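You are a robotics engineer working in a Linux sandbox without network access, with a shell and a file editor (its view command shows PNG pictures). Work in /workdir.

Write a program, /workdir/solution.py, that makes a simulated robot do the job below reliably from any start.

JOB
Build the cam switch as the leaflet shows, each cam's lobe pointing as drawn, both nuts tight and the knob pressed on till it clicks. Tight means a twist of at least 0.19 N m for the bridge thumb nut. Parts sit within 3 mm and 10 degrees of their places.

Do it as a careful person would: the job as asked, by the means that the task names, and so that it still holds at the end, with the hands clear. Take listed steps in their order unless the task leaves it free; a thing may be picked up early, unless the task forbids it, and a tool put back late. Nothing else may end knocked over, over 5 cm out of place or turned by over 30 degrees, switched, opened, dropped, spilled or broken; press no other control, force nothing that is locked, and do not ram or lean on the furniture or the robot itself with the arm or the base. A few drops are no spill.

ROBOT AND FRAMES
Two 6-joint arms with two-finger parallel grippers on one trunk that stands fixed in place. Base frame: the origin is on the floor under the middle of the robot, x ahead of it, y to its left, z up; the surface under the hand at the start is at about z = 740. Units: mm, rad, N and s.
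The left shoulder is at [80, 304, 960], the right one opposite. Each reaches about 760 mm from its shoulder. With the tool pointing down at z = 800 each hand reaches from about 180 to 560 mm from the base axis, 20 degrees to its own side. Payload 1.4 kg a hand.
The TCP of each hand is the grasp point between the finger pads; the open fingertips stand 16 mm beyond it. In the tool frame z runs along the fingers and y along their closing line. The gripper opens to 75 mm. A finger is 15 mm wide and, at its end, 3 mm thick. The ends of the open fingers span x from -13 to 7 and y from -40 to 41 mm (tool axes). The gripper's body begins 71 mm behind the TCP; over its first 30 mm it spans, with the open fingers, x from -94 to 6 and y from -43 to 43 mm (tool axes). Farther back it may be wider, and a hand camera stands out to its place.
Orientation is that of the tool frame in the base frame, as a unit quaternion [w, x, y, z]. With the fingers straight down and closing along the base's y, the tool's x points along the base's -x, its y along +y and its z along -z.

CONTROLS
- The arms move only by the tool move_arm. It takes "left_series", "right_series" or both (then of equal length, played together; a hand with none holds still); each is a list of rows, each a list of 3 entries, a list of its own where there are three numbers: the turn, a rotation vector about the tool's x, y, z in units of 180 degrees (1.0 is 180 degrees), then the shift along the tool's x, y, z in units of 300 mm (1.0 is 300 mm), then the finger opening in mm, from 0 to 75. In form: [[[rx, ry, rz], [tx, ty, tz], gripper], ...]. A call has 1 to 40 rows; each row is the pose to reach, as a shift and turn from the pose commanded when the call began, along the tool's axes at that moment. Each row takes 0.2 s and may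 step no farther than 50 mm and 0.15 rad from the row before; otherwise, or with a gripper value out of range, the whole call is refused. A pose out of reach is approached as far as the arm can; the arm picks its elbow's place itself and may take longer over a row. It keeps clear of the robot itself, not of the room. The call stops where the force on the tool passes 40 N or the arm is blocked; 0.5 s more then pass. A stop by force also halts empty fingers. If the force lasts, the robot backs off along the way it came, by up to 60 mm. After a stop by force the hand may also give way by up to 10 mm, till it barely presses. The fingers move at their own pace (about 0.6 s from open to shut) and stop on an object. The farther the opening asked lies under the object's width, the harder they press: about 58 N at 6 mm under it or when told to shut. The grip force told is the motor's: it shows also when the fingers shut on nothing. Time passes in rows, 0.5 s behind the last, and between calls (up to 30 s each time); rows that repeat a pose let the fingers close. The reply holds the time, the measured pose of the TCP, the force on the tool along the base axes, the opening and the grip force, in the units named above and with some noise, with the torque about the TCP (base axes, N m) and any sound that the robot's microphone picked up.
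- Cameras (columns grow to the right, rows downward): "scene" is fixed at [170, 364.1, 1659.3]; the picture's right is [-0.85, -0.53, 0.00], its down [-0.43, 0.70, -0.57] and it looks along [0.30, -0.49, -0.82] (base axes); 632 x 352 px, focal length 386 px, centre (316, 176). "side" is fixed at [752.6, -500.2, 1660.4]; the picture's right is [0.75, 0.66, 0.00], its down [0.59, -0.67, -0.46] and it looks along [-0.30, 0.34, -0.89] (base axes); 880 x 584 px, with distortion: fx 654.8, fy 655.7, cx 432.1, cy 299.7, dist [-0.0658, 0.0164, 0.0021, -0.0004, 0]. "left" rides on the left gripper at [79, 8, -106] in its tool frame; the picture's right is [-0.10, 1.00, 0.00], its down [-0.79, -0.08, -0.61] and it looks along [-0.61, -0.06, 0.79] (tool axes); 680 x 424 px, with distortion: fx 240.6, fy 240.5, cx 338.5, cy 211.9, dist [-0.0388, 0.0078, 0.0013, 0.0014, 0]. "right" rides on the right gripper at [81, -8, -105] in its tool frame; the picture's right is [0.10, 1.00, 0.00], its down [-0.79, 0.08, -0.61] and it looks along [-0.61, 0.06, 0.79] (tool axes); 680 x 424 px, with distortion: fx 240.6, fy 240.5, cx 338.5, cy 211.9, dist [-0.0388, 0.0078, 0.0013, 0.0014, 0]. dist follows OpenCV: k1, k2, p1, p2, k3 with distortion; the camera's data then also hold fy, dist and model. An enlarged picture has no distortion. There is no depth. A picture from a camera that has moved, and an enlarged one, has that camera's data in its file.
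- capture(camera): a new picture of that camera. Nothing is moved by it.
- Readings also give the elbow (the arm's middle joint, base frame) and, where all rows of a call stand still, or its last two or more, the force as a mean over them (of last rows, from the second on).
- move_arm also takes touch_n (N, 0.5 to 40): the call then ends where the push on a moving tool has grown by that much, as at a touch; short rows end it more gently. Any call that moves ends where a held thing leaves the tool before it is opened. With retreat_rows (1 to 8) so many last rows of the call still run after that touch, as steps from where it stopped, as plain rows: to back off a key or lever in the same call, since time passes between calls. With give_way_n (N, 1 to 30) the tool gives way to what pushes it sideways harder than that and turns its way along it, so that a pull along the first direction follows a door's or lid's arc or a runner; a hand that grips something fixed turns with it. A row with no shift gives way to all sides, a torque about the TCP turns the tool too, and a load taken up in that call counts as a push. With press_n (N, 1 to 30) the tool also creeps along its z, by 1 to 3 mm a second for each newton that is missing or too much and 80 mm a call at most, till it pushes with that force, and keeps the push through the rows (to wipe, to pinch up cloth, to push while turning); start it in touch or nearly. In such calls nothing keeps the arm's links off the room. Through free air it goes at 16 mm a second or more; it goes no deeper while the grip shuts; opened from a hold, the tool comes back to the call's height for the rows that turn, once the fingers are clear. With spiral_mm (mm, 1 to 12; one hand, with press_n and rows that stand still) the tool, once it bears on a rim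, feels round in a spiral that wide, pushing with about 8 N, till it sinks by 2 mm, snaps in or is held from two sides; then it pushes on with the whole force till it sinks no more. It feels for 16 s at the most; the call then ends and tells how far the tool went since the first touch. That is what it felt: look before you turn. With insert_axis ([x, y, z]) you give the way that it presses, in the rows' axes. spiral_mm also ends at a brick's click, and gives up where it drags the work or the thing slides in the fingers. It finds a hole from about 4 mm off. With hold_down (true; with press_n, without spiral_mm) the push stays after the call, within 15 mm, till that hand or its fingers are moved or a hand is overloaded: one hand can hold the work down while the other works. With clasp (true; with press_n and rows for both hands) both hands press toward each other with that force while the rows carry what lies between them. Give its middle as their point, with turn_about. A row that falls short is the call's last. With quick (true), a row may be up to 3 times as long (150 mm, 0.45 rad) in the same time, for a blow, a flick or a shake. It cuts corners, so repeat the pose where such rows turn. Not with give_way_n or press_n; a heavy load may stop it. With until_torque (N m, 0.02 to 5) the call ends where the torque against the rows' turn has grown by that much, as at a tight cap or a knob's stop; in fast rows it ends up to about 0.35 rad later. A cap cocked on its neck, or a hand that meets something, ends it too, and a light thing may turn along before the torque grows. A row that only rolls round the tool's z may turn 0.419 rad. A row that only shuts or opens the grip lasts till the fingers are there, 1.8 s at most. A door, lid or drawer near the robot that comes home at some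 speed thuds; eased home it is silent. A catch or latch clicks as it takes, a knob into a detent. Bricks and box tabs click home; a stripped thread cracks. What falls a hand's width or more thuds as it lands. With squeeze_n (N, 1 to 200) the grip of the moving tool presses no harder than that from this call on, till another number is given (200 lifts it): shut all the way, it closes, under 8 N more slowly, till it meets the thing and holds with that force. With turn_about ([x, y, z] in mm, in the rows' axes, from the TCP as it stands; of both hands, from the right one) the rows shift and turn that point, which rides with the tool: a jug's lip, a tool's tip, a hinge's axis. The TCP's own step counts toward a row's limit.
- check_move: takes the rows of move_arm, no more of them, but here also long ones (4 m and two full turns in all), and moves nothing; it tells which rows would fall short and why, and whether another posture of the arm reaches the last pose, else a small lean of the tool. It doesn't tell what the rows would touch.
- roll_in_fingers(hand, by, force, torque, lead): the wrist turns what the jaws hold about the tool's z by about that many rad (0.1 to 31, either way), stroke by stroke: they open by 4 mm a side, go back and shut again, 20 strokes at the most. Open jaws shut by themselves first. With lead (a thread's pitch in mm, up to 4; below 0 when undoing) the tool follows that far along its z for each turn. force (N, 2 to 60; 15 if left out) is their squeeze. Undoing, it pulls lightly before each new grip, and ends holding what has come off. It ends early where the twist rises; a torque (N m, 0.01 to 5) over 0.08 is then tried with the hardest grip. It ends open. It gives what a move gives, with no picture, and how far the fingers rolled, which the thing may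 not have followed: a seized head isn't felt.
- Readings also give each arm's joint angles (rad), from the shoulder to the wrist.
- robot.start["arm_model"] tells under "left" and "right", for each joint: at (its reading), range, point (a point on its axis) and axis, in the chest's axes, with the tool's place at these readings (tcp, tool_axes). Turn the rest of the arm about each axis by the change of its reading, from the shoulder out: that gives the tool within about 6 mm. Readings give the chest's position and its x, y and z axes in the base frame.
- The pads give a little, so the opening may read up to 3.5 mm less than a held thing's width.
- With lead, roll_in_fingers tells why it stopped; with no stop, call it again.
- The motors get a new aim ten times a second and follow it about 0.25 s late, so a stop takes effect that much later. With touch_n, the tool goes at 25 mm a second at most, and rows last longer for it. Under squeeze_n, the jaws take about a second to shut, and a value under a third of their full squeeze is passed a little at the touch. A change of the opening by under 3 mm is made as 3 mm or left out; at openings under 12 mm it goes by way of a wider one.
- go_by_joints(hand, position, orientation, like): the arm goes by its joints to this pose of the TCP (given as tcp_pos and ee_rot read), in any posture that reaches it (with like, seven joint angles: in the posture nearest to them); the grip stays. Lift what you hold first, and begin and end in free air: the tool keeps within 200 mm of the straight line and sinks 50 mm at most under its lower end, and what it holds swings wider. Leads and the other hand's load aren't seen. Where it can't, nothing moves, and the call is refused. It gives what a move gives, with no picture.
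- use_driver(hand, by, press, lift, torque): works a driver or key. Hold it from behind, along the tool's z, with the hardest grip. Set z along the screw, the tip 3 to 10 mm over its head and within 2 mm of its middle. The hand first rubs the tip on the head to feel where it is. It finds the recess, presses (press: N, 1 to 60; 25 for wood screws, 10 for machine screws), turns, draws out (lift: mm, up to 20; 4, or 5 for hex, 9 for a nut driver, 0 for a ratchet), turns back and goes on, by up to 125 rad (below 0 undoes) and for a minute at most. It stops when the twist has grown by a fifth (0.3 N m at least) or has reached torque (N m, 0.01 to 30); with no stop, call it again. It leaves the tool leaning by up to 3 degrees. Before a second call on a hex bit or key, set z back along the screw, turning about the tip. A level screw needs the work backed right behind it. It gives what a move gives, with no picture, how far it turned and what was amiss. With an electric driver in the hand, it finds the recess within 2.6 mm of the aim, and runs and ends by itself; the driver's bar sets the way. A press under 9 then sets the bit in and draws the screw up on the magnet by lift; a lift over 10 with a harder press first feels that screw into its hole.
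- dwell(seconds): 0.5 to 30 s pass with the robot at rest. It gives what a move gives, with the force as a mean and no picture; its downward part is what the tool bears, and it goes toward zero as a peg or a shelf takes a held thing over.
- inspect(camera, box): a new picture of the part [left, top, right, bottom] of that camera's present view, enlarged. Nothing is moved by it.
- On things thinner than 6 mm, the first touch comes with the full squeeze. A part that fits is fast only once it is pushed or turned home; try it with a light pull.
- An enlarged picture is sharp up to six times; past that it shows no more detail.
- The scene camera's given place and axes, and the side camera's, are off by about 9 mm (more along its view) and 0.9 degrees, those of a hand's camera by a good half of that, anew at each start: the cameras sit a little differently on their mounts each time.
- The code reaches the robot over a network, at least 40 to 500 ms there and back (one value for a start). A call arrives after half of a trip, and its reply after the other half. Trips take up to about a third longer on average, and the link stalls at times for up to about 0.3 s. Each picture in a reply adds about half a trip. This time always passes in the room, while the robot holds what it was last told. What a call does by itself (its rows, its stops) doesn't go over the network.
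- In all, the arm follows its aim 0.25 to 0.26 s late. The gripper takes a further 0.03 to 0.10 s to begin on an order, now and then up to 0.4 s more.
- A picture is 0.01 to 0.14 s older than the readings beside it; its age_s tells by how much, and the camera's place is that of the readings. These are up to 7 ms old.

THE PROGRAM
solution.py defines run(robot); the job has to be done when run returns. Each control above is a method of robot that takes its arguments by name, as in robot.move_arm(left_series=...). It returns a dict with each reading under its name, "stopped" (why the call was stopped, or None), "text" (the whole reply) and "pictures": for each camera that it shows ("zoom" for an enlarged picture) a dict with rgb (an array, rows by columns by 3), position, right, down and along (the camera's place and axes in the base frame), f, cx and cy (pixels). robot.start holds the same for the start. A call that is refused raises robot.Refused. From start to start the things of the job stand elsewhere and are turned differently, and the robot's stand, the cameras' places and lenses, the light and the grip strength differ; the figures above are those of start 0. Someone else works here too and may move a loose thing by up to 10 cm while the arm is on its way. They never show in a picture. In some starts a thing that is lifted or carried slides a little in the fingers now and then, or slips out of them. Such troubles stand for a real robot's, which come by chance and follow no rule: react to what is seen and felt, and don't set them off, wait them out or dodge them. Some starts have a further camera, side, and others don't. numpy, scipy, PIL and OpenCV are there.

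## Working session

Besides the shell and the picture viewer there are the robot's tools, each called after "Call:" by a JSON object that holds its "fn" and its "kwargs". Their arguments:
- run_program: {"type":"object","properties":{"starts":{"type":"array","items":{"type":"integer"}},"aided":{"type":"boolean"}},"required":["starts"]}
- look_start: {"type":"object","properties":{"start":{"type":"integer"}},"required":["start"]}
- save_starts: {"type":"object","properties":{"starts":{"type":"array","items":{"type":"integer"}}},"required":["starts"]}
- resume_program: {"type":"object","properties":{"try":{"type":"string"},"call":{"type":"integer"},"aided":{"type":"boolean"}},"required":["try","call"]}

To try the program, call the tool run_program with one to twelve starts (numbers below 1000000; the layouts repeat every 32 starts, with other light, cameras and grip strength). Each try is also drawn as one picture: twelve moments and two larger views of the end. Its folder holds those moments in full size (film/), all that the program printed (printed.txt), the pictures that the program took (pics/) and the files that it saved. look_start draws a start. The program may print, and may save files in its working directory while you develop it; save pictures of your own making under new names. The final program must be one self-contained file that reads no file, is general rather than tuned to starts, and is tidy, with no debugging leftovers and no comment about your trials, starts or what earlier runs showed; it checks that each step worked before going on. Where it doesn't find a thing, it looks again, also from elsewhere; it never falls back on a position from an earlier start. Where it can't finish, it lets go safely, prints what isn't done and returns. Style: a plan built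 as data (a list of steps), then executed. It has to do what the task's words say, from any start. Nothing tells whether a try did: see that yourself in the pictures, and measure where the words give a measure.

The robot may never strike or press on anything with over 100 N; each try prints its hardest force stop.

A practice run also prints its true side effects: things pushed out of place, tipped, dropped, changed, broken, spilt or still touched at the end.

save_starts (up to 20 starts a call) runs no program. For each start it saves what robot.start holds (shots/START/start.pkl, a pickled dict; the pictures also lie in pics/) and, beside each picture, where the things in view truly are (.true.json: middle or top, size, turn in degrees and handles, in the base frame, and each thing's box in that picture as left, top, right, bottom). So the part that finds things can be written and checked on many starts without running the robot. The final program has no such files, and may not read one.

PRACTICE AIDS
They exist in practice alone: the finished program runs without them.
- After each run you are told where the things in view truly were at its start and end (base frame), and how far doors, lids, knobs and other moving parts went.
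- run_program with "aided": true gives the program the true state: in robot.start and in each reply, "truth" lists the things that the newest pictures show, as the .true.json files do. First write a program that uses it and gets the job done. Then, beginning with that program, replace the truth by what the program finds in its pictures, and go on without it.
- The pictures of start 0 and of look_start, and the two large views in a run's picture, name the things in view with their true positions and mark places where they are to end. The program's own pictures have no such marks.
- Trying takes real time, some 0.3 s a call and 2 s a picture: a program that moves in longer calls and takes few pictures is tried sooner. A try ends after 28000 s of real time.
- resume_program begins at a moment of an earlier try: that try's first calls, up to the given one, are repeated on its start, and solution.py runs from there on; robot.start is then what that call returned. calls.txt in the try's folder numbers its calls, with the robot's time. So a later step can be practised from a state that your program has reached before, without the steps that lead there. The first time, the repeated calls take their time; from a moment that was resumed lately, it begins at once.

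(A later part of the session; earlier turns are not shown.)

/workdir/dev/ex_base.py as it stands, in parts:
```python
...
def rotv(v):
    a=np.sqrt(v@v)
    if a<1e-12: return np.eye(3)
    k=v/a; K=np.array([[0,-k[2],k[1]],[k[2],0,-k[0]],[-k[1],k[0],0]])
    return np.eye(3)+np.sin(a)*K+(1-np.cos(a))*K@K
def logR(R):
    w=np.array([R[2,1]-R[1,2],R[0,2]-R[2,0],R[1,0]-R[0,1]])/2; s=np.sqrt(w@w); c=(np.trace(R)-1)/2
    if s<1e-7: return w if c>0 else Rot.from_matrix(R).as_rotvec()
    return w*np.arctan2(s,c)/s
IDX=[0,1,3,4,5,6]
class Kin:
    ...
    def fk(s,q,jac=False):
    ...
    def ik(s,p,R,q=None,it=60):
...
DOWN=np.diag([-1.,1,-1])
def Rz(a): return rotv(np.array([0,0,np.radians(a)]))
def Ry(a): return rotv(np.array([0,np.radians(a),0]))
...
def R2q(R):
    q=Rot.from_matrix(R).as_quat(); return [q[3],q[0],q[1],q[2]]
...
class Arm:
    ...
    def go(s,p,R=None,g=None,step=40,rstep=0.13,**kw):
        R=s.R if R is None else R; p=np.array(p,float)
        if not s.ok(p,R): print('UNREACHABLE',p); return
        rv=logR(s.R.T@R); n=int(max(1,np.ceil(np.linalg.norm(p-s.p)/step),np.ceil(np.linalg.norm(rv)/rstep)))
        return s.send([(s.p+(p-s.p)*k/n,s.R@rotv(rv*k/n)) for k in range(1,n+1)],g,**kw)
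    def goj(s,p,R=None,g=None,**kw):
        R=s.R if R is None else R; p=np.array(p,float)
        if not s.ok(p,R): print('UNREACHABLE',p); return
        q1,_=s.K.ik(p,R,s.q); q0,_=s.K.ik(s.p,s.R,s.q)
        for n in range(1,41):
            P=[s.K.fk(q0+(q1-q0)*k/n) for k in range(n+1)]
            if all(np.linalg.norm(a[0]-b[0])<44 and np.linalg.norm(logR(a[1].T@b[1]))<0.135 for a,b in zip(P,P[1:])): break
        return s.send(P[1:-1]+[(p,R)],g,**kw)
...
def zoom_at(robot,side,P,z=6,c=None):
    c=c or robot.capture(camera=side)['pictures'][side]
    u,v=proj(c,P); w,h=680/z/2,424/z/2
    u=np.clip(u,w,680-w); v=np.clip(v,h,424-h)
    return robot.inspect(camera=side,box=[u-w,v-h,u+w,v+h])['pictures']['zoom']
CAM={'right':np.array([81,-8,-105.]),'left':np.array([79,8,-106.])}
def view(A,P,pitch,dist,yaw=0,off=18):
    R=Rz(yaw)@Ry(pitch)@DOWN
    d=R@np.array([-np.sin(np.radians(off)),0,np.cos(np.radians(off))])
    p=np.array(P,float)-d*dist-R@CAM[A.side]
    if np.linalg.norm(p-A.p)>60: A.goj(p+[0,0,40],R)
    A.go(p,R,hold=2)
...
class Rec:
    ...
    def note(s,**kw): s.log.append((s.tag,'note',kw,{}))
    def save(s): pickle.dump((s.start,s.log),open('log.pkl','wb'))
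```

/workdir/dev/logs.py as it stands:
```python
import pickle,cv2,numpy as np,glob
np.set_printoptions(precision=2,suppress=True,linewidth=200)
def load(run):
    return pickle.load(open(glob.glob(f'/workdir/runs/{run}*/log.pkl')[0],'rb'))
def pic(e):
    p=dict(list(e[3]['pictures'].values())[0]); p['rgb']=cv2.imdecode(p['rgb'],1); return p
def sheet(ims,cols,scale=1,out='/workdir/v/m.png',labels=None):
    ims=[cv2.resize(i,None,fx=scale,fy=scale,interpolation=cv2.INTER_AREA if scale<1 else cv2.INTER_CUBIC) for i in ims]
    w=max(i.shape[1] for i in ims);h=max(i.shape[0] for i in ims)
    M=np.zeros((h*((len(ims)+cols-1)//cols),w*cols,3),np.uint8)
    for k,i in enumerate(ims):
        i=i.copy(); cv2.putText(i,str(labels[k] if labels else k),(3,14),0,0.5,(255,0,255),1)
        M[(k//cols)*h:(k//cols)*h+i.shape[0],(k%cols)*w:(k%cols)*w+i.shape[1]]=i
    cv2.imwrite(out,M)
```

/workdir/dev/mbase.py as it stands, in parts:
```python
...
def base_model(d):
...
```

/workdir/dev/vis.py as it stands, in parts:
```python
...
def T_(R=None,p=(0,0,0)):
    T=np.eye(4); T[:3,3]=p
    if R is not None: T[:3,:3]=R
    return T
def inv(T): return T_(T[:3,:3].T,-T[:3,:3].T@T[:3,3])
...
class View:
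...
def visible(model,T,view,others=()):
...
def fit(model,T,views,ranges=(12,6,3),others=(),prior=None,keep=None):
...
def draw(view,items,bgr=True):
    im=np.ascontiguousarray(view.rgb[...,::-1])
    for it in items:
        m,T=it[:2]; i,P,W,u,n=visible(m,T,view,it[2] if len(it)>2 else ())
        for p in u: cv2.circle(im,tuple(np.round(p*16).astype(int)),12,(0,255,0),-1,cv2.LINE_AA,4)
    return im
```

View /workdir/v/m.png

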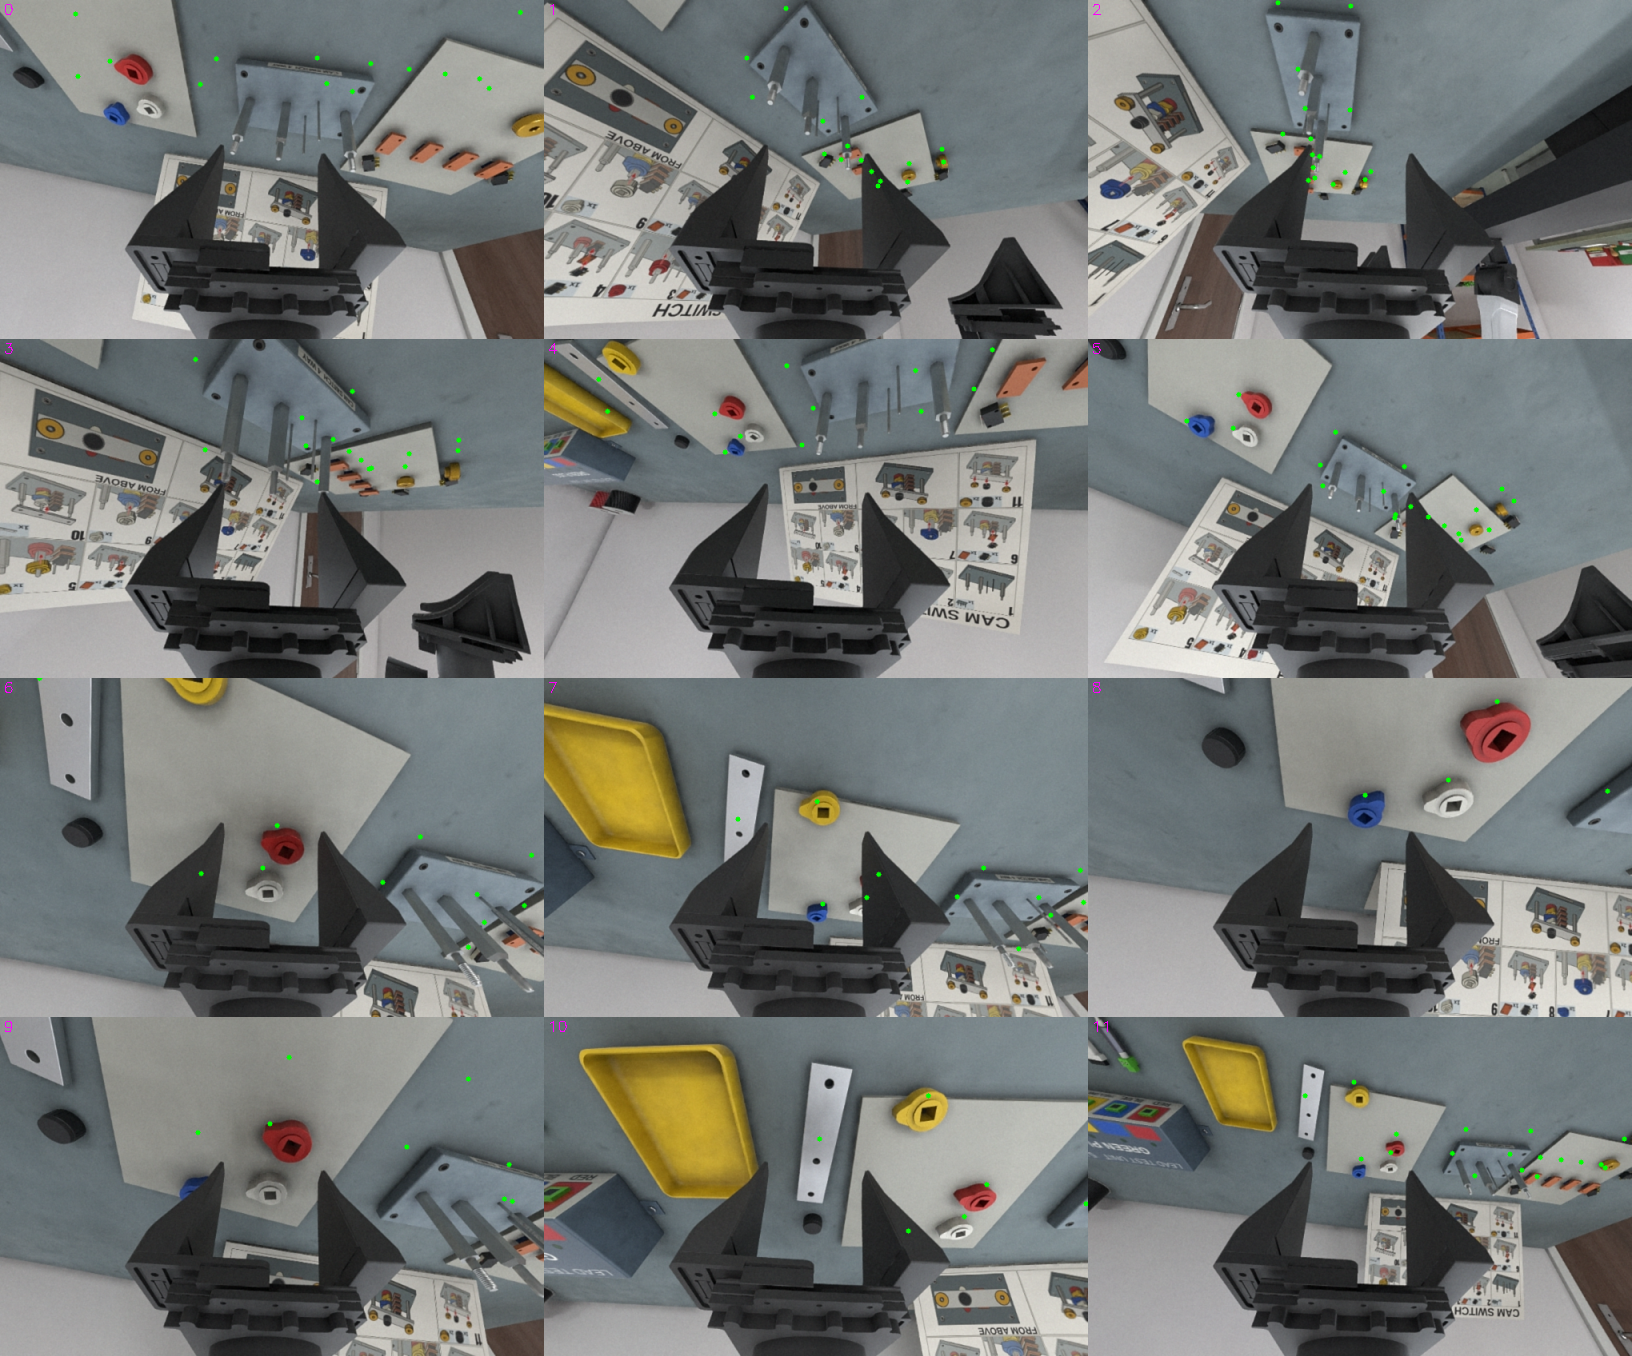

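```bash
cd /workdir; cat >> dev/vis.py <<'E'
def undist(p):
    if 'dist' not in p: return p
    K=np.array([[p['f'],0,p['cx']-.5],[0,p['fy'],p['cy']-.5],[0,0,1]]); K2=K.copy(); K2[1,1]=p['f']
    q=dict(p); q['rgb']=cv2.undistort(p['rgb'],K,np.array(p['dist']),None,K2); del q['dist']; return q
NB=8
def edge_maps(view,s,spread=1):
    im=cv2.resize(view.img,None,fx=1/s,fy=1/s,interpolation=cv2.INTER_AREA) if s!=1 else view.img
    im=np.sqrt(im+4)*16
    gx=cv2.Sobel(im,-1,1,0)/8; gy=cv2.Sobel(im,-1,0,1)/8
    a=(gx*gx-gy*gy).mean(2); b=2*(gx*gy).mean(2); m=np.hypot(a,b); ang=np.arctan2(b,a); S=m/(m+1.5**2)
    k=np.ones((2*spread+1,)*2,np.uint8); out=[]
    for i in range(NB):
        r=S*np.maximum(np.cos(ang-2*np.pi*i/NB),0)**2
        r=0.5*r+0.5*cv2.dilate(r,k); out.append(r-0.6*cv2.blur(r,(13,13)))
    return np.array(out)
def search(model,Ts,view,radius,s=2,top=5,others=(),maps=None):
    maps=edge_maps(view,s) if maps is None else maps; r=int(radius/s); h,w=maps.shape[1:]
    pad=np.pad(maps,((0,0),(r+1,r+1),(r+1,r+1))); out=[]
    for T in Ts:
        i,P,W,u,n=visible(model,T,view,others)
        if len(i)<8: continue
        b=np.round(np.arctan2(n[:,1],n[:,0])/np.pi*NB).astype(int)%NB; c=np.round((u+.5)/s-.5).astype(int)+1
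        acc=np.zeros((2*r+1,2*r+1),np.float32)
        for k,(x,y),ww in zip(b,c,W): acc+=np.float32(ww)*pad[k,y:y+2*r+1,x:x+2*r+1]
        y,x=np.unravel_index(acc.argmax(),acc.shape); out.append((acc[y,x]/W.sum(),T,u.mean(0),np.array([x-r,y-r])*s))
    out.sort(key=lambda o:-o[0]); res=[]
    for sc,T,u,d in out[:top]:
        a,b=[view.T[:3,:3]@np.r_[(x-view.c)/view.f,1] for x in (u,u+d)]; a/=np.linalg.norm(a); b/=np.linalg.norm(b)
        R=rotv(np.cross(a,b)); e=view.T[:3,3]; res.append((sc,T_(R,e-R@e)@T))
    return res
E
cat > dev/b1.py <<'E'
import sys,time; sys.path.insert(0,'dev')
from logs import *; from kin import *; from mbase import *
m=base_model(BP); out={}
for run in ('012_start4','012_start3','012_start14'):
    st,L=load(run); rd={}; D=[]
    b=[t for e in L if e[1]=='capture' for t in e[3]['truth'] if t['name'].endswith('base')][0]; T0=T_(Rz(b['yaw']),[*b['centre'][:2],740]); print(run,b)
    for k,e in enumerate(L):
        if e[1]=='move_arm': last=e[3]
        if e[1]=='capture':
            side=e[2]['camera']; v=View(undist(pic(e))); vs=[v]
            if e[0]=='views': vs.append(View(pic(L[k+1])))
            c=v.T[:3,3]; H=[]
            for a in (-12,-6,0,6,12):
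                for sc in (0.85,0.92,1,1.08):
                    R=rotv(v.T[:3,0]*np.radians(a)); T=T_(R,c-R@c)@T0; T[:3,3]=c+(T[:3,3]-c)*sc; H.append(T)
            C=search(m,H,v,60,1,6)
            if not C: continue
            R=[fit(m,T,[v],(8,5,3)) for s,T in C]; R.sort(key=lambda r:-r[1]*min(r[2],200)); T,s,n=R[0]
            if len(vs)>1: T,s,n=fit(m,T,vs[1:],(8,4,2))
            if s<0.55 or n<100: continue
            K=Kin(st,side); q=np.array(last[side+'_joint angles'])[IDX]; p,Rr=K.fk(q); E=T0@inv(T); Tt=E@T_(Rr,p); q2,_=K.ik(Tt[:3,3],Tt[:3,:3],q)
            print(k,side[0],round(s,2),int(n),'q',np.degrees(q).round(),'dtcp',Tt[:3,3]-p,'drot(tool)',np.degrees(logR(Rr.T@Tt[:3,:3])),'dq',np.degrees(q2-q).round(1))
            D.append((side,q,v.T,T,s,n,k))
    out[run]=(st,T0,D)
pickle.dump(out,open('dev/cal12.pkl','wb'))
E
time python3 dev/b1.py
```

```text
012_start4 {'name': 'cam switch base', 'centre': [531.0, -4.0, 789.0], 'size': [144.0, 84.0, 99.0], 'yaw': -83.0, 'tilt': 0, 'foot_top_z': [740.0, 839.0]}
1 r 0.7 411 q [ 3.  7. 99. 54. 90.  2.] dtcp [-6.34 -4.2  -2.16] drot(tool) [ 1.1   4.36 -3.21] dq [ 0.3  2.6 -3.   4.8  1.1 -2.9]
11 l 0.76 387 q [  3.   8. 100.  55.  90.   2.] dtcp [-13.05  -2.69   7.64] drot(tool) [-1.85 -1.29 -0.69] dq [ 1.6 -3.9  2.8  0.1  2.4  2.2]
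27 r 0.82 377 q [ 29.  53.  48.  69.  68. -63.] dtcp [  3.79 -12.09  -8.55] drot(tool) [-3.35  3.23 -2.01] dq [ -0.8   6.5 -10.6   9.2   1.5  -4.5]
36 r 0.8 419 q [32. 50. 43. 77. 91.  2.] dtcp [ -1.48 -13.8   -3.22] drot(tool) [ 1.54  4.11 -3.77] dq [-0.4  3.9 -6.3  6.4  1.5 -4.1]
47 r 0.73 363 q [ 2. 38. 93. 43. 90.  0.] dtcp [-4.79 -4.01  1.06] drot(tool) [ 0.96  4.26 -3.34] dq [ 0.2  2.7 -4.4  5.9  1.1 -3. ]
70 l 0.86 386 q [ 35.  50.  50.  59. 103.  32.] dtcp [-11.26  -5.36   2.38] drot(tool) [-1.   -1.89 -0.63] dq [ 1.9 -3.4  5.8 -3.1  2.5  2.2]
73 l 0.83 359 q [ 32.  51.  48.  57.  83. -16.] dtcp [-8.92  3.04  2.32] drot(tool) [-2.45 -0.77 -0.32] dq [ 0.9 -5.1  9.  -5.3  2.6  1.3]
76 l 0.81 369 q [ 30.  52.  46.  70.  69. -62.] dtcp [-2.09  6.84  1.91] drot(tool) [-2.38  0.91 -0.02] dq [ 0.1 -4.6  7.9 -5.1  1.9  0.7]
79 l 0.82 350 q [31. 34. 97.  1. 82. -7.] dtcp [-10.56   5.49  -1.54] drot(tool) [-2.16 -0.81 -0.28] dq [ 0.8 -2.6  5.3 -3.8  2.7  1. ]
82 l 0.88 311 q [ 38.  47.  55.  59. 120.  58.] dtcp [-8.95 -7.61  1.38] drot(tool) [-0.35 -1.93 -1.27] dq [ 1.9 -1.3  2.5 -0.9  2.5  3. ]
85 l 0.83 417 q [32. 53. 39. 78. 91.  3.] dtcp [-8.88 -1.25  3.45] drot(tool) [-2.08 -1.68 -0.59] dq [ 1.4 -5.4  9.1 -5.1  2.4  1.9]
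96 l 0.76 194 q [ 8. 67. 39. 69. 90.  0.] dtcp [-8.32 -2.76  4.67] drot(tool) [-1.93 -1.5  -0.46] dq [ 1.  -6.2 10.8 -6.1  2.   1.5]
108 l 0.78 351 q [  2.  35. 100.  39.  90.  -0.] dtcp [-8.97 -2.24  4.74] drot(tool) [-1.66 -1.51 -0.59] dq [ 1.1 -3.4  4.3 -2.4  1.8  1.6]
114 l 0.73 409 q [20. 65. 44. 60. 90.  1.] dtcp [-8.91 -2.11  2.98] drot(tool) [-1.73 -1.29 -0.49] dq [ 1.1 -5.1  9.2 -5.3  2.   1.5]
126 l 0.75 402 q [ 8. 46. 78. 50. 90.  0.] dtcp [-8.89 -0.29  4.89] drot(tool) [-1.77 -1.46 -0.91] dq [ 0.8 -3.7  5.3 -3.   1.9  1.7]
132 l 0.61 387 q [11. 36. 99. 40. 90.  0.] dtcp [-7.82 -0.52  3.9 ] drot(tool) [-1.69 -1.79 -0.74] dq [ 1.  -3.3  4.4 -2.8  1.8  1.7]
012_start3 {'name': 'cam switch base', 'centre': [542.0, 85.0, 789.0], 'size': [144.0, 84.0, 99.0], 'yaw': -77.0, 'tilt': 0, 'foot_top_z': [740.0, 839.0]}
1 r 0.71 411 q [ 3. 10. 99. 55. 90.  4.] dtcp [  0.61   0.25 -10.52] drot(tool) [-0.33  5.3  -3.19] dq [ 0.2  5.2 -4.3  4.3 -0.5 -3. ]
11 l 0.75 390 q [  3.   7. 102.  54.  90.   2.] dtcp [-6.11  2.41  2.69] drot(tool) [-0.87 -1.45  5.03] dq [ 0.8 -2.7  2.5 -1.3  1.1 -4.3]
21 r 0.84 386 q [ 41.  50.  50.  59. 105.  37.] dtcp [ 10.4  -15.99 -17.92] drot(tool) [ 2.76  4.22 -5.17] dq [ -1.9   8.3 -12.    8.5  -0.7  -5.7]
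24 r 0.82 407 q [39. 50. 51. 54. 86. -9.] dtcp [  8.63 -11.13 -19.16] drot(tool) [-1.17  5.28 -3.26] dq [ -1.3   8.8 -13.1   9.8  -0.6  -4.9]
36 r 0.81 420 q [39. 49. 51. 63. 93. 11.] dtcp [  9.48 -13.18 -17.  ] drot(tool) [ 0.72  5.19 -3.94] dq [ -1.5   8.5 -12.1   8.8  -0.4  -5.2]
53 r 0.83 107 q [ 7. 51. 78. 38. 87.  3.] dtcp [ 2.28 -5.22 -8.3 ] drot(tool) [ 0.09  5.19 -3.15] dq [ -0.3   6.3 -10.2   9.   -0.   -3.7]
70 l 0.89 353 q [ 26.  46.  58.  53. 100.  22.] dtcp [-3.17  0.08 -1.96] drot(tool) [-0.13 -1.38  5.28] dq [ 0.8 -1.9  4.  -3.3  0.9 -4.7]
79 l 0.57 294 q [ 20.  28. 107.  -1.  74. -15.] dtcp [-3.74  5.52 -4.94] drot(tool) [-1.26 -4.    5.73] dq [-0.1 -1.9  7.4 -9.9 -0.1 -4.6]
82 l 0.62 359 q [ 29.  33.  79.  43. 116.  46.] dtcp [-6.3  -0.09 -1.38] drot(tool) [-0.13 -0.51  3.62] dq [ 0.8 -0.8  1.7 -0.8  0.8 -2.9]
85 l 0.85 396 q [23. 40. 63. 69. 90. -7.] dtcp [ 0.23 -0.35 -2.01] drot(tool) [-1.14 -1.69  5.34] dq [ 0.9 -2.3  4.3 -3.9  1.  -4.5]
96 l 0.66 155 q [-3. 64. 45. 66. 90. -1.] dtcp [-4.04  6.31  2.58] drot(tool) [-1.41 -1.94  5.27] dq [ 0.1 -4.8  8.5 -5.8  1.3 -5.2]
102 l 0.74 375 q [-4. 45. 80. 49. 90. -1.] dtcp [-4.36  3.05 -0.22] drot(tool) [-0.79 -1.6   5.32] dq [ 0.4 -2.5  4.4 -3.6  0.7 -5. ]
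120 l 0.78 391 q [-7. 35. 99. 40. 90. -0.] dtcp [-4.31  2.85 -1.6 ] drot(tool) [-0.56 -1.66  5.07] dq [ 0.3 -2.   3.7 -3.4  0.5 -4.8]
132 l 0.64 118 q [10. 66. 45. 41. 90. -1.] dtcp [-1.57 -4.94  0.7 ] drot(tool) [-2.42 -0.29  5.91] dq [ 1.8 -0.9  1.8 -1.3  3.2 -4.4]
012_start14 {'name': 'cam switch base', 'centre': [496.0, 162.0, 789.0], 'size': [144.0, 84.0, 99.0], 'yaw': -81.0, 'tilt': 0, 'foot_top_z': [740.0, 839.0]}
1 r 0.75 246 q [  4.   8. 100.  55.  92.   4.] dtcp [-5.58  2.08 -6.59] drot(tool) [-1.39  0.97  3.5 ] dq [-0.8 -0.3  1.8 -0.7 -1.7  2.7]
11 l 0.67 418 q [ 3.  9. 99. 56. 90.  2.] dtcp [ 0.06  4.63 -4.98] drot(tool) [ 0.61 -0.06  2.33] dq [-0.8 -0.   1.2 -1.2 -0.8 -3.1]
21 r 0.75 389 q [ 52.  50.  50.  63. 108.  48.] dtcp [ -2.5   -0.23 -13.82] drot(tool) [0.24 1.55 2.91] dq [-0.3  0.3  2.4 -1.5 -1.1  3. ]
33 r 0.76 358 q [ 56.  54.  43.  76. 124.  78.] dtcp [  1.32  -3.   -14.98] drot(tool) [1.   1.5  2.87] dq [-0.8 -0.2  3.4 -2.2 -1.4  2.7]
36 r 0.74 417 q [50. 50. 48. 76. 94. 20.] dtcp [ -4.2   -0.76 -13.34] drot(tool) [-0.3   1.4   3.23] dq [-0.2 -0.   3.2 -2.  -0.8  3.1]
47 r 0.67 280 q [17. 41. 89. 45. 91.  1.] dtcp [-5.9  -2.66 -3.  ] drot(tool) [-0.6   1.14  3.6 ] dq [-0.7 -0.   0.9  0.2 -0.7  2.9]
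59 r 0.69 353 q [34. 64. 46. 41. 90.  1.] dtcp [ -3.89  -3.26 -11.39] drot(tool) [-0.59  1.49  3.13] dq [-0.5  0.8  0.5  0.1 -0.9  2.7]
70 l 0.77 365 q [19. 29. 86. 42. 97. 16.] dtcp [-2.81  5.2  -4.15] drot(tool) [ 0.31 -0.22  2.09] dq [-0.4 -0.9  2.4 -1.8 -0.4 -2.5]
73 l 0.77 352 q [ 15.  29.  89.  42.  77. -32.] dtcp [ 0.6   2.74 -4.76] drot(tool) [0.07 0.36 2.21] dq [-0.1  0.3  0.6 -0.5  0.1 -2.4]
76 l 0.73 362 q [ 12.  29.  85.  62.  66. -82.] dtcp [ 3.14  0.35 -3.95] drot(tool) [0.35 0.81 2.31] dq [ 0.2  0.8 -0.4  0.   0.8 -2.3]
79 l 0.77 292 q [ 11.  17. 122.  -3.  67. -21.] dtcp [-0.05  2.88 -5.25] drot(tool) [0.49 0.27 2.26] dq [-0.4  0.6  0.3 -0.4 -0.6 -2.7]
82 l 0.78 337 q [ 21.  17. 104.  32. 113.  40.] dtcp [-4.17  4.41 -3.67] drot(tool) [ 0.5  -0.5   1.96] dq [-0.2 -1.2  2.7 -2.4 -0.2 -2.5]
85 l 0.72 406 q [ 14.  24.  87.  60.  89. -15.] dtcp [ 0.3   3.93 -3.62] drot(tool) [-0.11 -0.22  2.28] dq [-0.3 -0.4  1.4 -1.2 -0.  -2.6]
108 l 0.71 147 q [-11.  47.  77.  49.  89.  -0.] dtcp [-1.15  3.82 -4.29] drot(tool) [ 0.63 -0.3   1.85] dq [-0.6  0.   1.  -1.3 -0.7 -2.4]
114 l 0.73 178 q [-3. 66. 41. 68. 89. -0.] dtcp [-0.71  3.21 -4.54] drot(tool) [ 0.46 -0.25  2.11] dq [-0.3 -0.5  2.1 -1.8 -0.5 -2.4]
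120 l 0.61 370 q [-4. 46. 80. 49. 89. -0.] dtcp [ 0.36  0.58 -0.98] drot(tool) [-1.08  0.54  2.49] dq [ 0.6  0.7 -0.9  0.8  1.1 -1.9]
real	0m17.385s
user	0m17.071s
sys	0m0.655s
```

```bash
cd /workdir; cat > dev/b2.py <<'E'
import sys,time; sys.path.insert(0,'dev')
from logs import *; from kin import *; from mbase import *
m=base_model(BP); ims=[]
for run,ks in (('012_start4',(21,24,27,30,33,36,41,59)),('012_start3',(27,30,33,73,76)),('012_start14',(24,27,30))):
    st,L=load(run); rd={}; D=[]
    b=[t for e in L if e[1]=='capture' for t in e[3]['truth'] if t['name'].endswith('base')][0]; T0=T_(Rz(b['yaw']),[*b['centre'][:2],740]); print(run,b)
    for k,e in enumerate(L):
        if e[1]=='move_arm': last=e[3]
        if k in ks:
            side=e[2]['camera']; v=View(undist(pic(e))); K=Kin(st,side); q=np.array(last[side+'_joint angles'])[IDX]; p,Rr=K.fk(q)
            rng=np.random.default_rng(0); H=[]
            for _ in range(300):
                dq=rng.normal(0,1,6)*[1,2,2,6,2,3]; p2,R2=K.fk(q+np.radians(dq)); E=T_(R2,p2+rng.normal(0,6,3))@inv(T_(Rr,p)); H.append(inv(E)@T0)
            C=search(m,H,v,40,1,10)
            R=[fit(m,T,[v],(8,5,3)) for s,T in C]; R.sort(key=lambda r:-r[1]*min(r[2],200)); T,s,n=R[0]
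            E=T0@inv(T); Tt=E@T_(Rr,p); q2,_=K.ik(Tt[:3,3],Tt[:3,:3],q); ims.append(draw(v,[(m,T)]))
            print(k,side[0],round(s,2),int(n),'q',np.degrees(q).round(),'dtcp',Tt[:3,3]-p,'drot(tool)',np.degrees(logR(Rr.T@Tt[:3,:3])),'dq',np.degrees(q2-q).round(1),last[side+'_force'])
sheet(ims,4,0.6)
E
time python3 dev/b2.py
```

```text
012_start4 {'name': 'cam switch base', 'centre': [531.0, -4.0, 789.0], 'size': [144.0, 84.0, 99.0], 'yaw': -83.0, 'tilt': 0, 'foot_top_z': [740.0, 839.0]}
21 r 0.78 376 q [ 34.  65.  21.  71. 103.  30.] dtcp [-29.89 -29.44 -48.94] drot(tool) [ 6.21  9.12 -6.42] dq [-0.2 -1.5 12.7 -0.   1.1 -4.1] [-7.6, -5.1, -0.7]
24 r 0.73 418 q [ 31.  54.  49.  57.  83. -16.] dtcp [ 5.65 -9.94 -0.94] drot(tool) [ 0.57  2.97 -3.25] dq [-0.5  4.3 -8.2  6.7  1.3 -4. ] [13.7, 8.3, 2.4]
27 r 0.72 399 q [ 29.  53.  48.  69.  68. -63.] dtcp [  3.92 -12.14  -8.81] drot(tool) [-3.3   3.2  -2.12] dq [ -0.8   6.3 -10.3   8.9   1.5  -4.6] [-0.7, 0.5, -2.3]
30 r 0.75 393 q [30. 33. 99.  1. 82. -8.] dtcp [  1.79 -15.26 -19.47] drot(tool) [ 0.09  4.99 -2.91] dq [-1.1  2.8 -2.9  5.1  0.1 -4.4] [10.1, 4.0, -1.9]
33 r 0.77 331 q [ 37.  45.  59.  57. 119.  56.] dtcp [ -2.65 -12.21  -8.72] drot(tool) [ 3.35  0.97 -5.69] dq [-0.4  2.7 -3.1  4.   1.1 -4.3] [-11.1, -10.1, -3.6]
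36 r 0.76 419 q [32. 50. 43. 77. 91.  2.] dtcp [ -2.57 -13.36  -2.82] drot(tool) [ 1.89  4.02 -3.55] dq [-0.2  3.4 -5.4  6.   1.8 -3.7] [-12.0, -5.7, -2.7]
41 r 0.65 281 q [12. 68. 43. 68. 91.  1.] dtcp [ -9.43  -8.79 -10.35] drot(tool) [ 1.17  5.81 -3.45] dq [ -0.    8.2 -12.8  10.4   1.3  -3.4] [17.0, 4.4, -2.9]
59 r 0.78 224 q [12. 75. 22. 69. 90.  1.] dtcp [-39.28 -11.87 -32.87] drot(tool) [ 0.9  10.04 -3.78] dq [ 0.3  0.1  7.4  2.5  1.2 -3.4] [-11.5, -1.0, 0.4]
012_start3 {'name': 'cam switch base', 'centre': [542.0, 85.0, 789.0], 'size': [144.0, 84.0, 99.0], 'yaw': -77.0, 'tilt': 0, 'foot_top_z': [740.0, 839.0]}
27 r 0.36 392 q [ 36.  64.  23.  70.  70. -55.] dtcp [-36.28 -30.6  -49.21] drot(tool) [-12.96  16.59   4.97] dq [ 1.8  8.2 -6.6 18.4  6.6  0.7] [-11.2, -6.3, -4.5]
30 r 0.85 23 q [38. 50. 75. -1. 89. -3.] dtcp [48.34 10.48 40.57] drot(tool) [-0.64 -4.02 -4.29] dq [ -2.2   7.1 -19.8   8.8  -2.9  -5.3] [11.7, 8.0, -1.2]
33 r 0.75 319 q [ 45.  50.  53.  54. 124.  65.] dtcp [ 14.5  -21.14 -19.23] drot(tool) [ 3.96  1.93 -6.92] dq [-2.6  6.4 -8.7  5.9 -0.8 -7. ] [-8.7, -12.4, -3.0]
73 l 0.79 371 q [ 23.  44.  64.  51.  80. -25.] dtcp [ 1.85 -0.41 -2.45] drot(tool) [-1.62 -1.05  5.69] dq [ 0.7 -1.9  4.2 -4.1  1.2 -4.7] [11.6, -6.0, 1.3]
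76 l 0.74 351 q [ 20.  45.  61.  68.  67. -74.] dtcp [ 5.33 -4.32 -2.38] drot(tool) [-2.19  0.24  6.03] dq [ 0.7 -2.   4.2 -4.7  0.9 -4.5] [-8.8, 2.0, -3.4]
012_start14 {'name': 'cam switch base', 'centre': [496.0, 162.0, 789.0], 'size': [144.0, 84.0, 99.0], 'yaw': -81.0, 'tilt': 0, 'foot_top_z': [740.0, 839.0]}
24 r 0.67 407 q [48. 57. 38. 61. 90. -1.] dtcp [ -2.6   -2.09 -14.37] drot(tool) [-0.62  1.25  2.82] dq [-0.4  0.1  2.9 -1.7 -0.8  2.5] [-9.6, -9.0, -2.4]
27 r 0.63 383 q [ 47.  57.  43.  65.  72. -45.] dtcp [ -3.37  -2.58 -14.74] drot(tool) [-0.9   0.73  3.43] dq [-0.2  0.8  1.7 -1.3 -0.2  2.9] [6.7, 8.2, -0.2]
30 r 0.7 383 q [48. 51. 70. 13. 95.  4.] dtcp [  0.26  -4.35 -16.95] drot(tool) [-0.55  2.06  2.54] dq [-0.8  1.8 -0.6  0.7 -1.3  2.1] [9.7, 9.0, -0.9]
real	0m25.102s
user	0m25.037s
sys	0m0.268s
```

View /workdir/v/m.png

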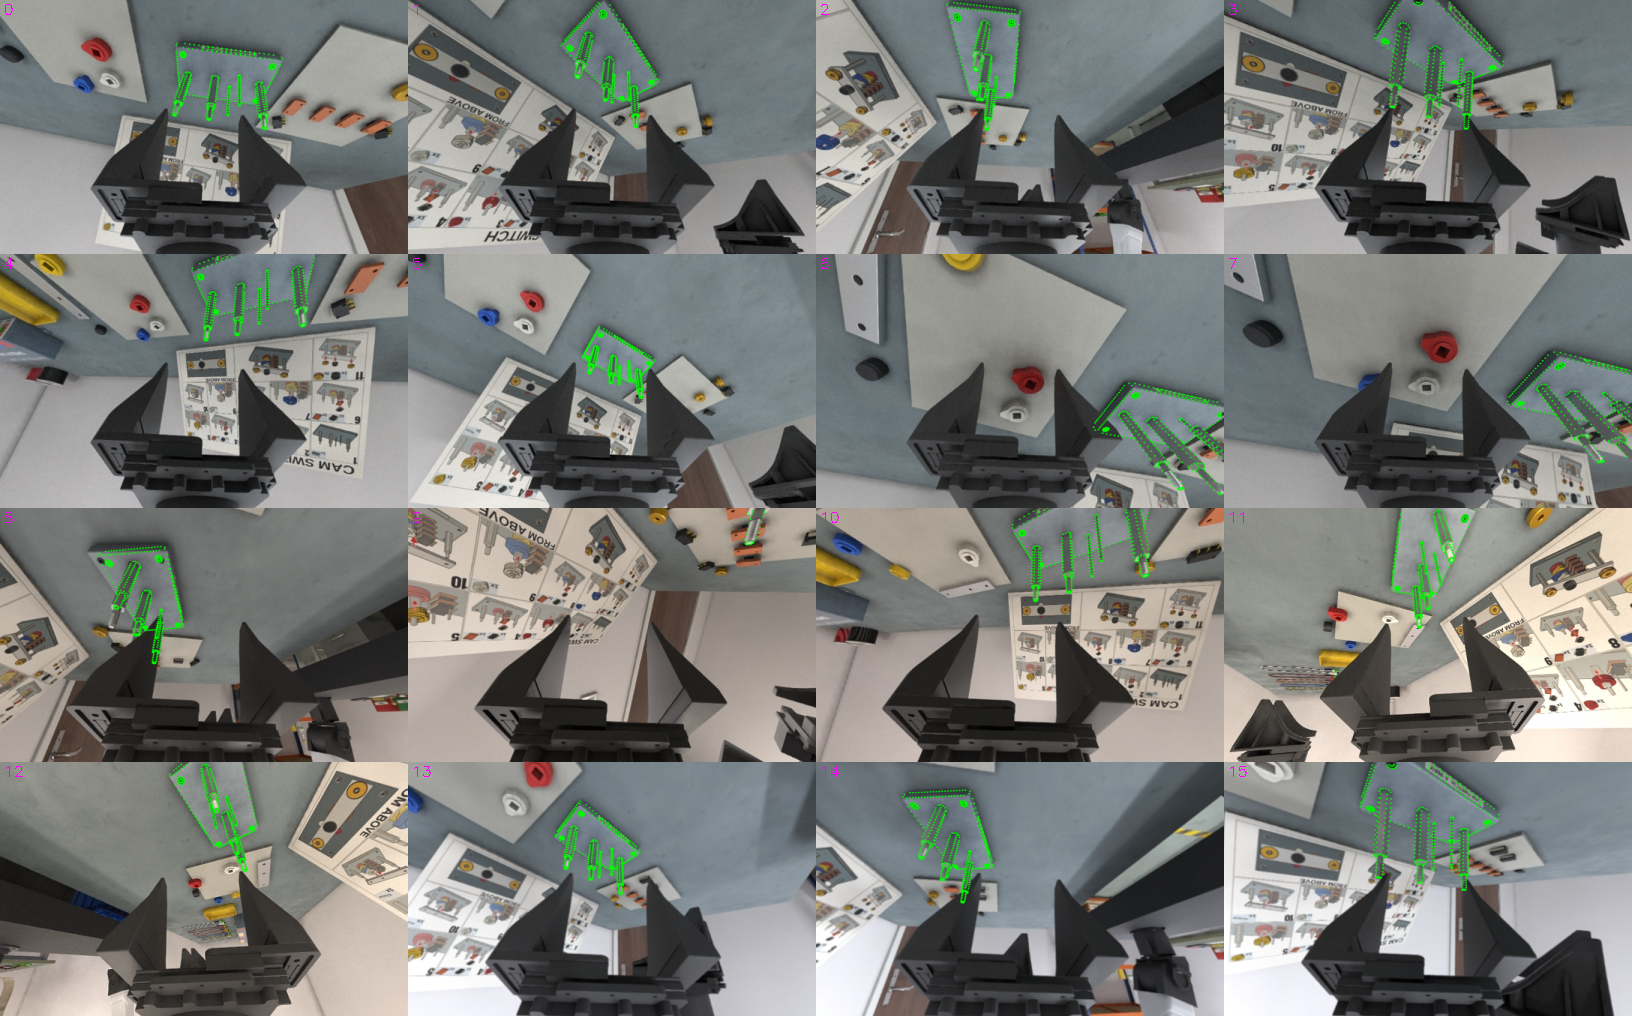

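```bash
cd /workdir; cat > dev/b3.py <<'E'
import sys,time; sys.path.insert(0,'dev')
from logs import *; from kin import *; from mbase import *
from scipy.optimize import least_squares
O=pickle.load(open('dev/cal12.pkl','rb'))
for run,(st,T0,DD) in O.items():
  for side in('right','left'):
    K=Kin(st,side); D=[d for d in DD if d[0]==side and d[4]>0.66 and d[5]>270]
    def model(x,q,Tc):
        p,Rr,J=K.fk(q,True); p2,R2=K.fk(q+x[:6]/57.3)
        return T_(R2,p2)@inv(T_(Rr,p))@Tc@T_(rotv(x[9:12]/57.3),x[6:9])
    def res(x):
        r=[]
        for _,q,Tc,T,s,n,k in D:
            Tb=T0@T_(Rz(x[14]),[x[12],x[13],0]); E=inv(model(x,q,Tc))@Tb@inv(T)@Tc
            r+=list(app(E,[0,0,133])-[0,0,133])+list(logR(E[:3,:3])*200)
        return np.r_[r,x[:6]/3*.5,x[6:9]/4*.5,x[9:12]/.5*.5,x[12:]/.4*.5]
    s=least_squares(res,np.zeros(15)); print(run,side,s.x)
    for d,r in zip(D,s.fun[:-15].reshape(-1,6)): print('   ',d[6],np.degrees(d[1]).round(),r.round(1))
E
time python3 dev/b3.py
```

```text
012_start4 right [-0.11  2.69 -2.45  3.34  1.43 -3.33 -0.92  2.33 -7.14  0.56  0.4   0.24  1.25 -2.68 -0.08]
    1 [ 3.  7. 99. 54. 90.  2.] [ 2.8 -2.7  0.7  0.6 -0.4  0.5]
    27 [ 29.  53.  48.  69.  68. -63.] [-1.8 -0.4 -0.2 -0.5  1.4  1.3]
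    36 [32. 50. 43. 77. 91.  2.] [-3.2  0.3 -0.6 -0.  -0.7 -1.8]
    47 [ 2. 38. 93. 43. 90.  0.] [ 2.2  2.9  0.   0.1 -0.2  0.1]
012_start4 left [  0.69   0.12   0.35  -1.38   1.52   0.66  -2.88  -1.61 -11.28  -0.3    0.33   0.33   1.29   1.65  -0.64]
    11 [  3.   8. 100.  55.  90.   2.] [-0.5  1.7 -4.1  0.1  0.1 -0.4]
    70 [ 35.  50.  50.  59. 103.  32.] [-0.3 -0.9 -0.7 -0.1 -1.  -0.1]
    73 [ 32.  51.  48.  57.  83. -16.] [-1.  -0.3 -0.2  0.3  0.6  1.1]
    76 [ 30.  52.  46.  70.  69. -62.] [-1.3  0.6  0.9  1.2  0.8  1.6]
    79 [31. 34. 97.  1. 82. -7.] [ 1.4 -1.4 -1.1  0.9 -0.1  0.8]
    82 [ 38.  47.  55.  59. 120.  58.] [ 1.9 -0.3  1.2  0.3 -0.  -1.1]
    85 [32. 53. 39. 78. 91.  3.] [-0.9 -0.9  0.3 -1.1  0.6  0.5]
    108 [  2.  35. 100.  39.  90.  -0.] [ 0.   0.8  1.3 -1.  -0.7 -0.6]
    114 [20. 65. 44. 60. 90.  1.] [-1.  -0.   1.6 -0.1 -0.7 -0.2]
    126 [ 8. 46. 78. 50. 90.  0.] [ 1.6  0.6  0.5 -0.7  0.4 -1.3]
012_start3 right [-2.23  2.96 -2.22  4.12 -0.7  -5.99  5.98  5.51  8.89  0.26  0.44 -0.    0.97 -1.92  0.55]
    1 [ 3. 10. 99. 55. 90.  4.] [ 4.9  0.1  1.9  0.5 -0.5  1.1]
    21 [ 41.  50.  50.  59. 105.  37.] [ 0.2 -0.4 -2.  -1.6  0.6 -0.7]
    24 [39. 50. 51. 54. 86. -9.] [-2.5  0.2  0.8  1.2  0.7  0.7]
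    36 [39. 49. 51. 63. 93. 11.] [-2.5  0.2 -0.6 -0.  -0.7 -1.1]
012_start3 left [ 1.03  0.7  -1.73  0.04  0.09 -5.45  4.06 -8.75 -3.59 -0.49  0.45  0.43  0.44  0.82 -1.31]
    11 [  3.   7. 102.  54.  90.   2.] [ 0.7  0.2 -3.2  0.5  0.8 -0.3]
    70 [ 26.  46.  58.  53. 100.  22.] [ 0.3 -0.1  0.9  0.3 -1.3 -0.2]
    85 [23. 40. 63. 69. 90. -7.] [-2.1 -0.7  1.6 -0.4  0.6  1. ]
    102 [-4. 45. 80. 49. 90. -1.] [ 0.6  0.8 -0.1 -0.2 -0.   0.4]
    120 [-7. 35. 99. 40. 90. -0.] [ 0.6 -0.3  0.8 -0.4 -0.1 -0.8]
012_start14 right [-0.62  0.53  1.43 -0.96 -1.12  3.27  1.26 -1.2  -1.52  0.2  -0.2  -0.26 -0.35  0.38 -0.46]
    21 [ 52.  50.  50.  63. 108.  48.] [ 1.2 -1.8 -0.  -0.4  0.6  0. ]
    33 [ 56.  54.  43.  76. 124.  78.] [-1.8 -1.4  2.2  0.2 -0.1  0.4]
    36 [50. 50. 48. 76. 94. 20.] [ 2.3 -2.3  2.3 -0.5  0.1 -0.2]
    47 [17. 41. 89. 45. 91.  1.] [-1.5  3.9 -4.4 -0.3 -0.9  0.4]
    59 [34. 64. 46. 41. 90.  1.] [-0.2  1.5 -0.1  1.   0.2 -0.7]
012_start14 left [ 0.34 -0.43  1.35 -1.19  0.59 -1.6   3.88 -1.6  -0.08  0.11 -0.38 -0.37  0.05 -0.    0.39]
    11 [ 3.  9. 99. 56. 90.  2.] [-0.1  0.6  0.9  0.  -1.5 -0.8]
    70 [19. 29. 86. 42. 97. 16.] [ 1.1 -0.5 -0.7  0.1  0.2 -0.2]
    73 [ 15.  29.  89.  42.  77. -32.] [-0.7 -0.5  0.1  0.4  0.4  0. ]
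    76 [ 12.  29.  85.  62.  66. -82.] [ 0.1  0.4 -0.4  0.4  0.4  0.3]
    79 [ 11.  17. 122.  -3.  67. -21.] [-0.  -1.2  0.5  0.4 -0.5  0.2]
    82 [ 21.  17. 104.  32. 113.  40.] [ 0.3  0.4 -0.2 -0.3  0.5  0.1]
    85 [ 14.  24.  87.  60.  89. -15.] [-0.7  0.7 -0.2 -0.9  0.3  0.3]
real	0m1.744s
user	0m1.857s
sys	0m0.048s
```

```bash
cd /workdir; python3 - <<'E'
import sys; sys.path.insert(0,'dev')
from logs import *
ims=[]
for r in ('012_start3','012_start4','012_start14'):
    st,log=load(r)
    for i in (6,8,16,18): ims.append(pic(log[i])['rgb'][...,::-1]); print(r,i,log[i-1][3]['right_gripper_width'],log[i-1][3]['left_gripper_width'],pic(log[i])['f'])
sheet(ims,4,0.62)
st,log=load('008')
print([(i,e[0],e[1]) for i,e in enumerate(log) if e[0]=='finger'])
E
```

```text
012_start3 6 75.0 75.0 804.6
012_start3 8 0.0 75.0 804.6
012_start3 16 75.0 75.0 804.6
012_start3 18 75.0 0.0 804.6
012_start4 6 75.1 75.1 804.6
012_start4 8 0.0 75.1 804.6
012_start4 16 75.1 75.1 804.6
012_start4 18 75.1 0.0 804.6
012_start14 6 75.0 75.0 804.6
012_start14 8 0.0 75.0 804.6
012_start14 16 74.3 75.0 804.6
012_start14 18 74.3 0.0 804.6
[(0, 'finger', 'move_arm'), (1, 'finger', 'capture'), (2, 'finger', 'inspect'), (3, 'finger', 'move_arm'), (4, 'finger', 'capture'), (5, 'finger', 'inspect'), (6, 'finger', 'move_arm'), (7, 'finger', 'capture'), (8, 'finger', 'inspect'), (9, 'finger', 'move_arm'), (10, 'finger', 'capture'), (11, 'finger', 'inspect'), (12, 'finger', 'move_arm'), (13, 'finger', 'move_arm'), (14, 'finger', 'capture'), (15, 'finger', 'inspect'), (16, 'finger', 'move_arm'), (17, 'finger', 'capture'), (18, 'finger', 'inspect'), (19, 'finger', 'move_arm'), (20, 'finger', 'capture'), (21, 'finger', 'inspect'), (22, 'finger', 'move_arm'), (23, 'finger', 'capture'), (24, 'finger', 'inspect'),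 (25, 'finger', 'move_arm')]
```

View /workdir/v/m.png

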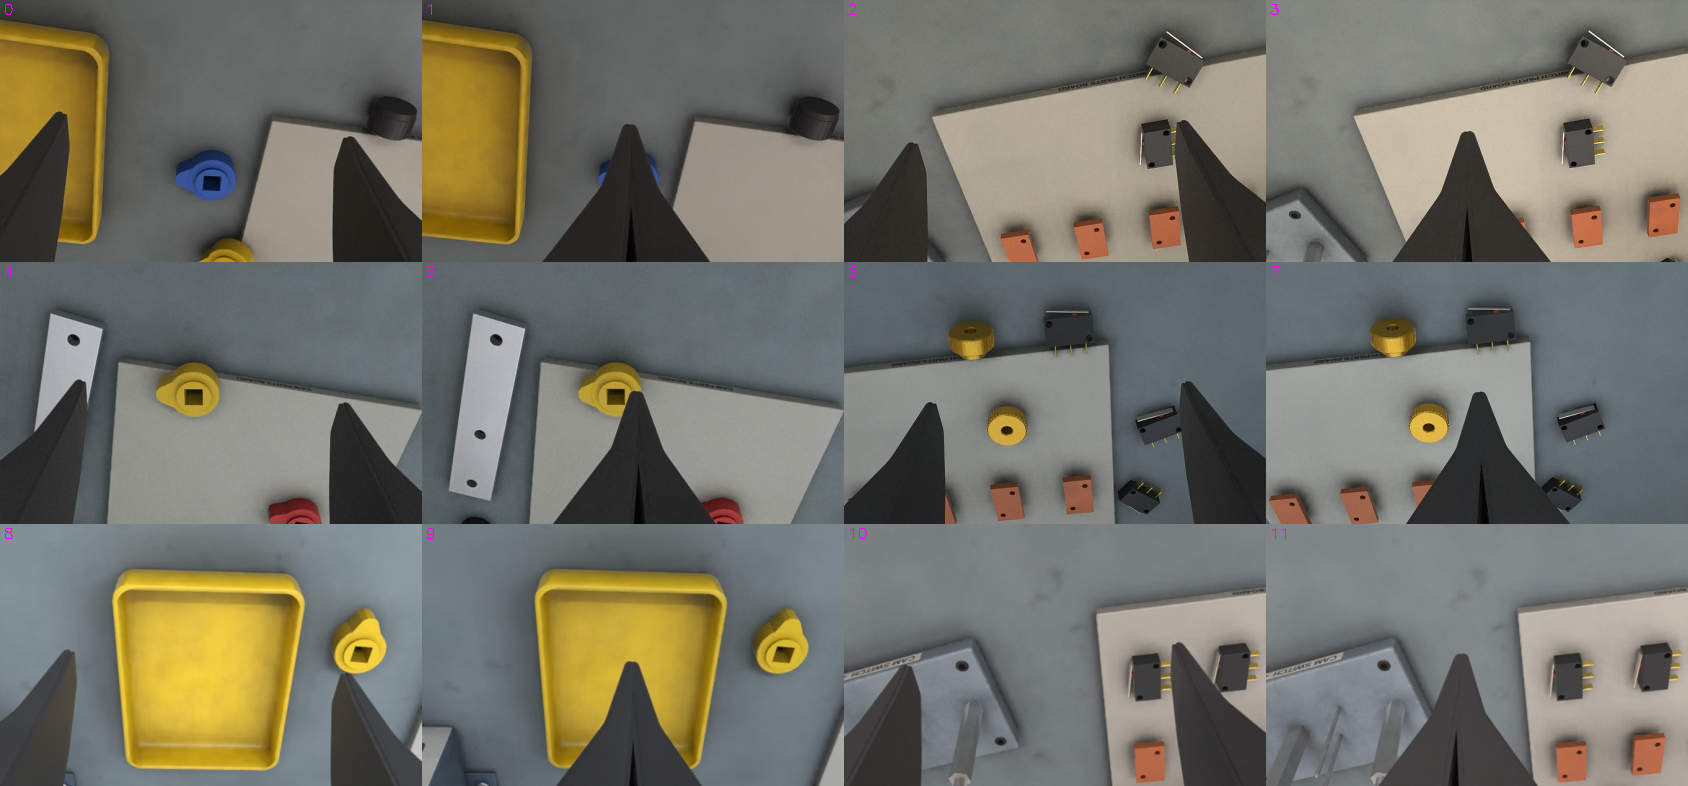

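```bash
cd /workdir; cat dev/ex_base.py > solution.py; cat >> solution.py <<'E'
def run(robot):
    robot=Rec(robot); t=time.time()
    try: main(robot)
    finally: robot.save(); print('real',time.time()-t,len(robot.log))
def main(robot):
    A=Arm(robot,'right'); B=Arm(robot,'left'); A.verbose=B.verbose=False
    for H,sg in ((A,-1),(B,1)):
        H.goj([400,280*sg,960],Ry(-18)@DOWN,g=75,hold=1)
        c=robot.capture(camera=H.side)
        b=[t for t in c['truth'] if t['name'].endswith('base')]
        if b: base=b[0]
        robot.tag='finger'
        H.goj([320,280*sg,900],Ry(10)@DOWN,g=75,hold=1)
        for g in (75,50,25,0):
            H.go(H.p,g=g,hold=3); robot.inspect(camera=H.side,box=[255,155,425,261])
        H.go(H.p,g=75,hold=3); robot.tag=''
    robot.tag='side'
    A.goj([400,-110,900],DOWN,g=30); B.goj([400,30,900],Rz(-90)@Ry(-62)@DOWN,hold=1)
    for yaw in (0,-30,45,90):
        A.goj(A.p,Rz(yaw)@DOWN,hold=1); c=robot.capture(camera='left')['pictures']['left']
        zoom_at(robot,'left',A.p+[0,0,15],5,c); zoom_at(robot,'left',A.p+[0,0,50],2,c)
    B.goj([330,300,950],DOWN); A.goj([330,-300,950],DOWN,g=75)
    b=np.array(base['centre']); rng=np.random.default_rng(1)
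    for H,sg in ((A,-1),(B,1)):
        robot.tag='views'; n=0; Q=[]
        for j4 in np.r_[rng.uniform(45,115,16),50,45,40,36,32,28,24,60]:
            for _ in range(3000):
                q=np.radians([-sg*rng.uniform(0,50),rng.uniform(10,70),j4,rng.uniform(10,80),rng.uniform(65,115),rng.uniform(-70,70)])
                p,R=H.K.fk(q); cam=p+R@CAM[H.side]; d=R.T@(b-cam); D=np.linalg.norm(d)
                if 870<p[2]<960 and p[0]<570 and p[0]>340 and 170<D<330 and d/D@[-0.3,0,0.954]>0.97 and cam[2]>900 and R[2,2]<-0.7: break
            else: continue
            H.last=robot.go_by_joints(hand=H.side,position=list(p),orientation=R2q(R)); H.p,H.R,H.q=p,R,q
            robot.note(p=p,R=R,q=q); H.go(p)
            c=robot.capture(camera=H.side)['pictures'][H.side]; zoom_at(robot,H.side,b+[0,0,-10],1.8,c)
        H.last=robot.go_by_joints(hand=H.side,position=[330,300*sg,950],orientation=R2q(DOWN))
E
```

```text
(no output)
```

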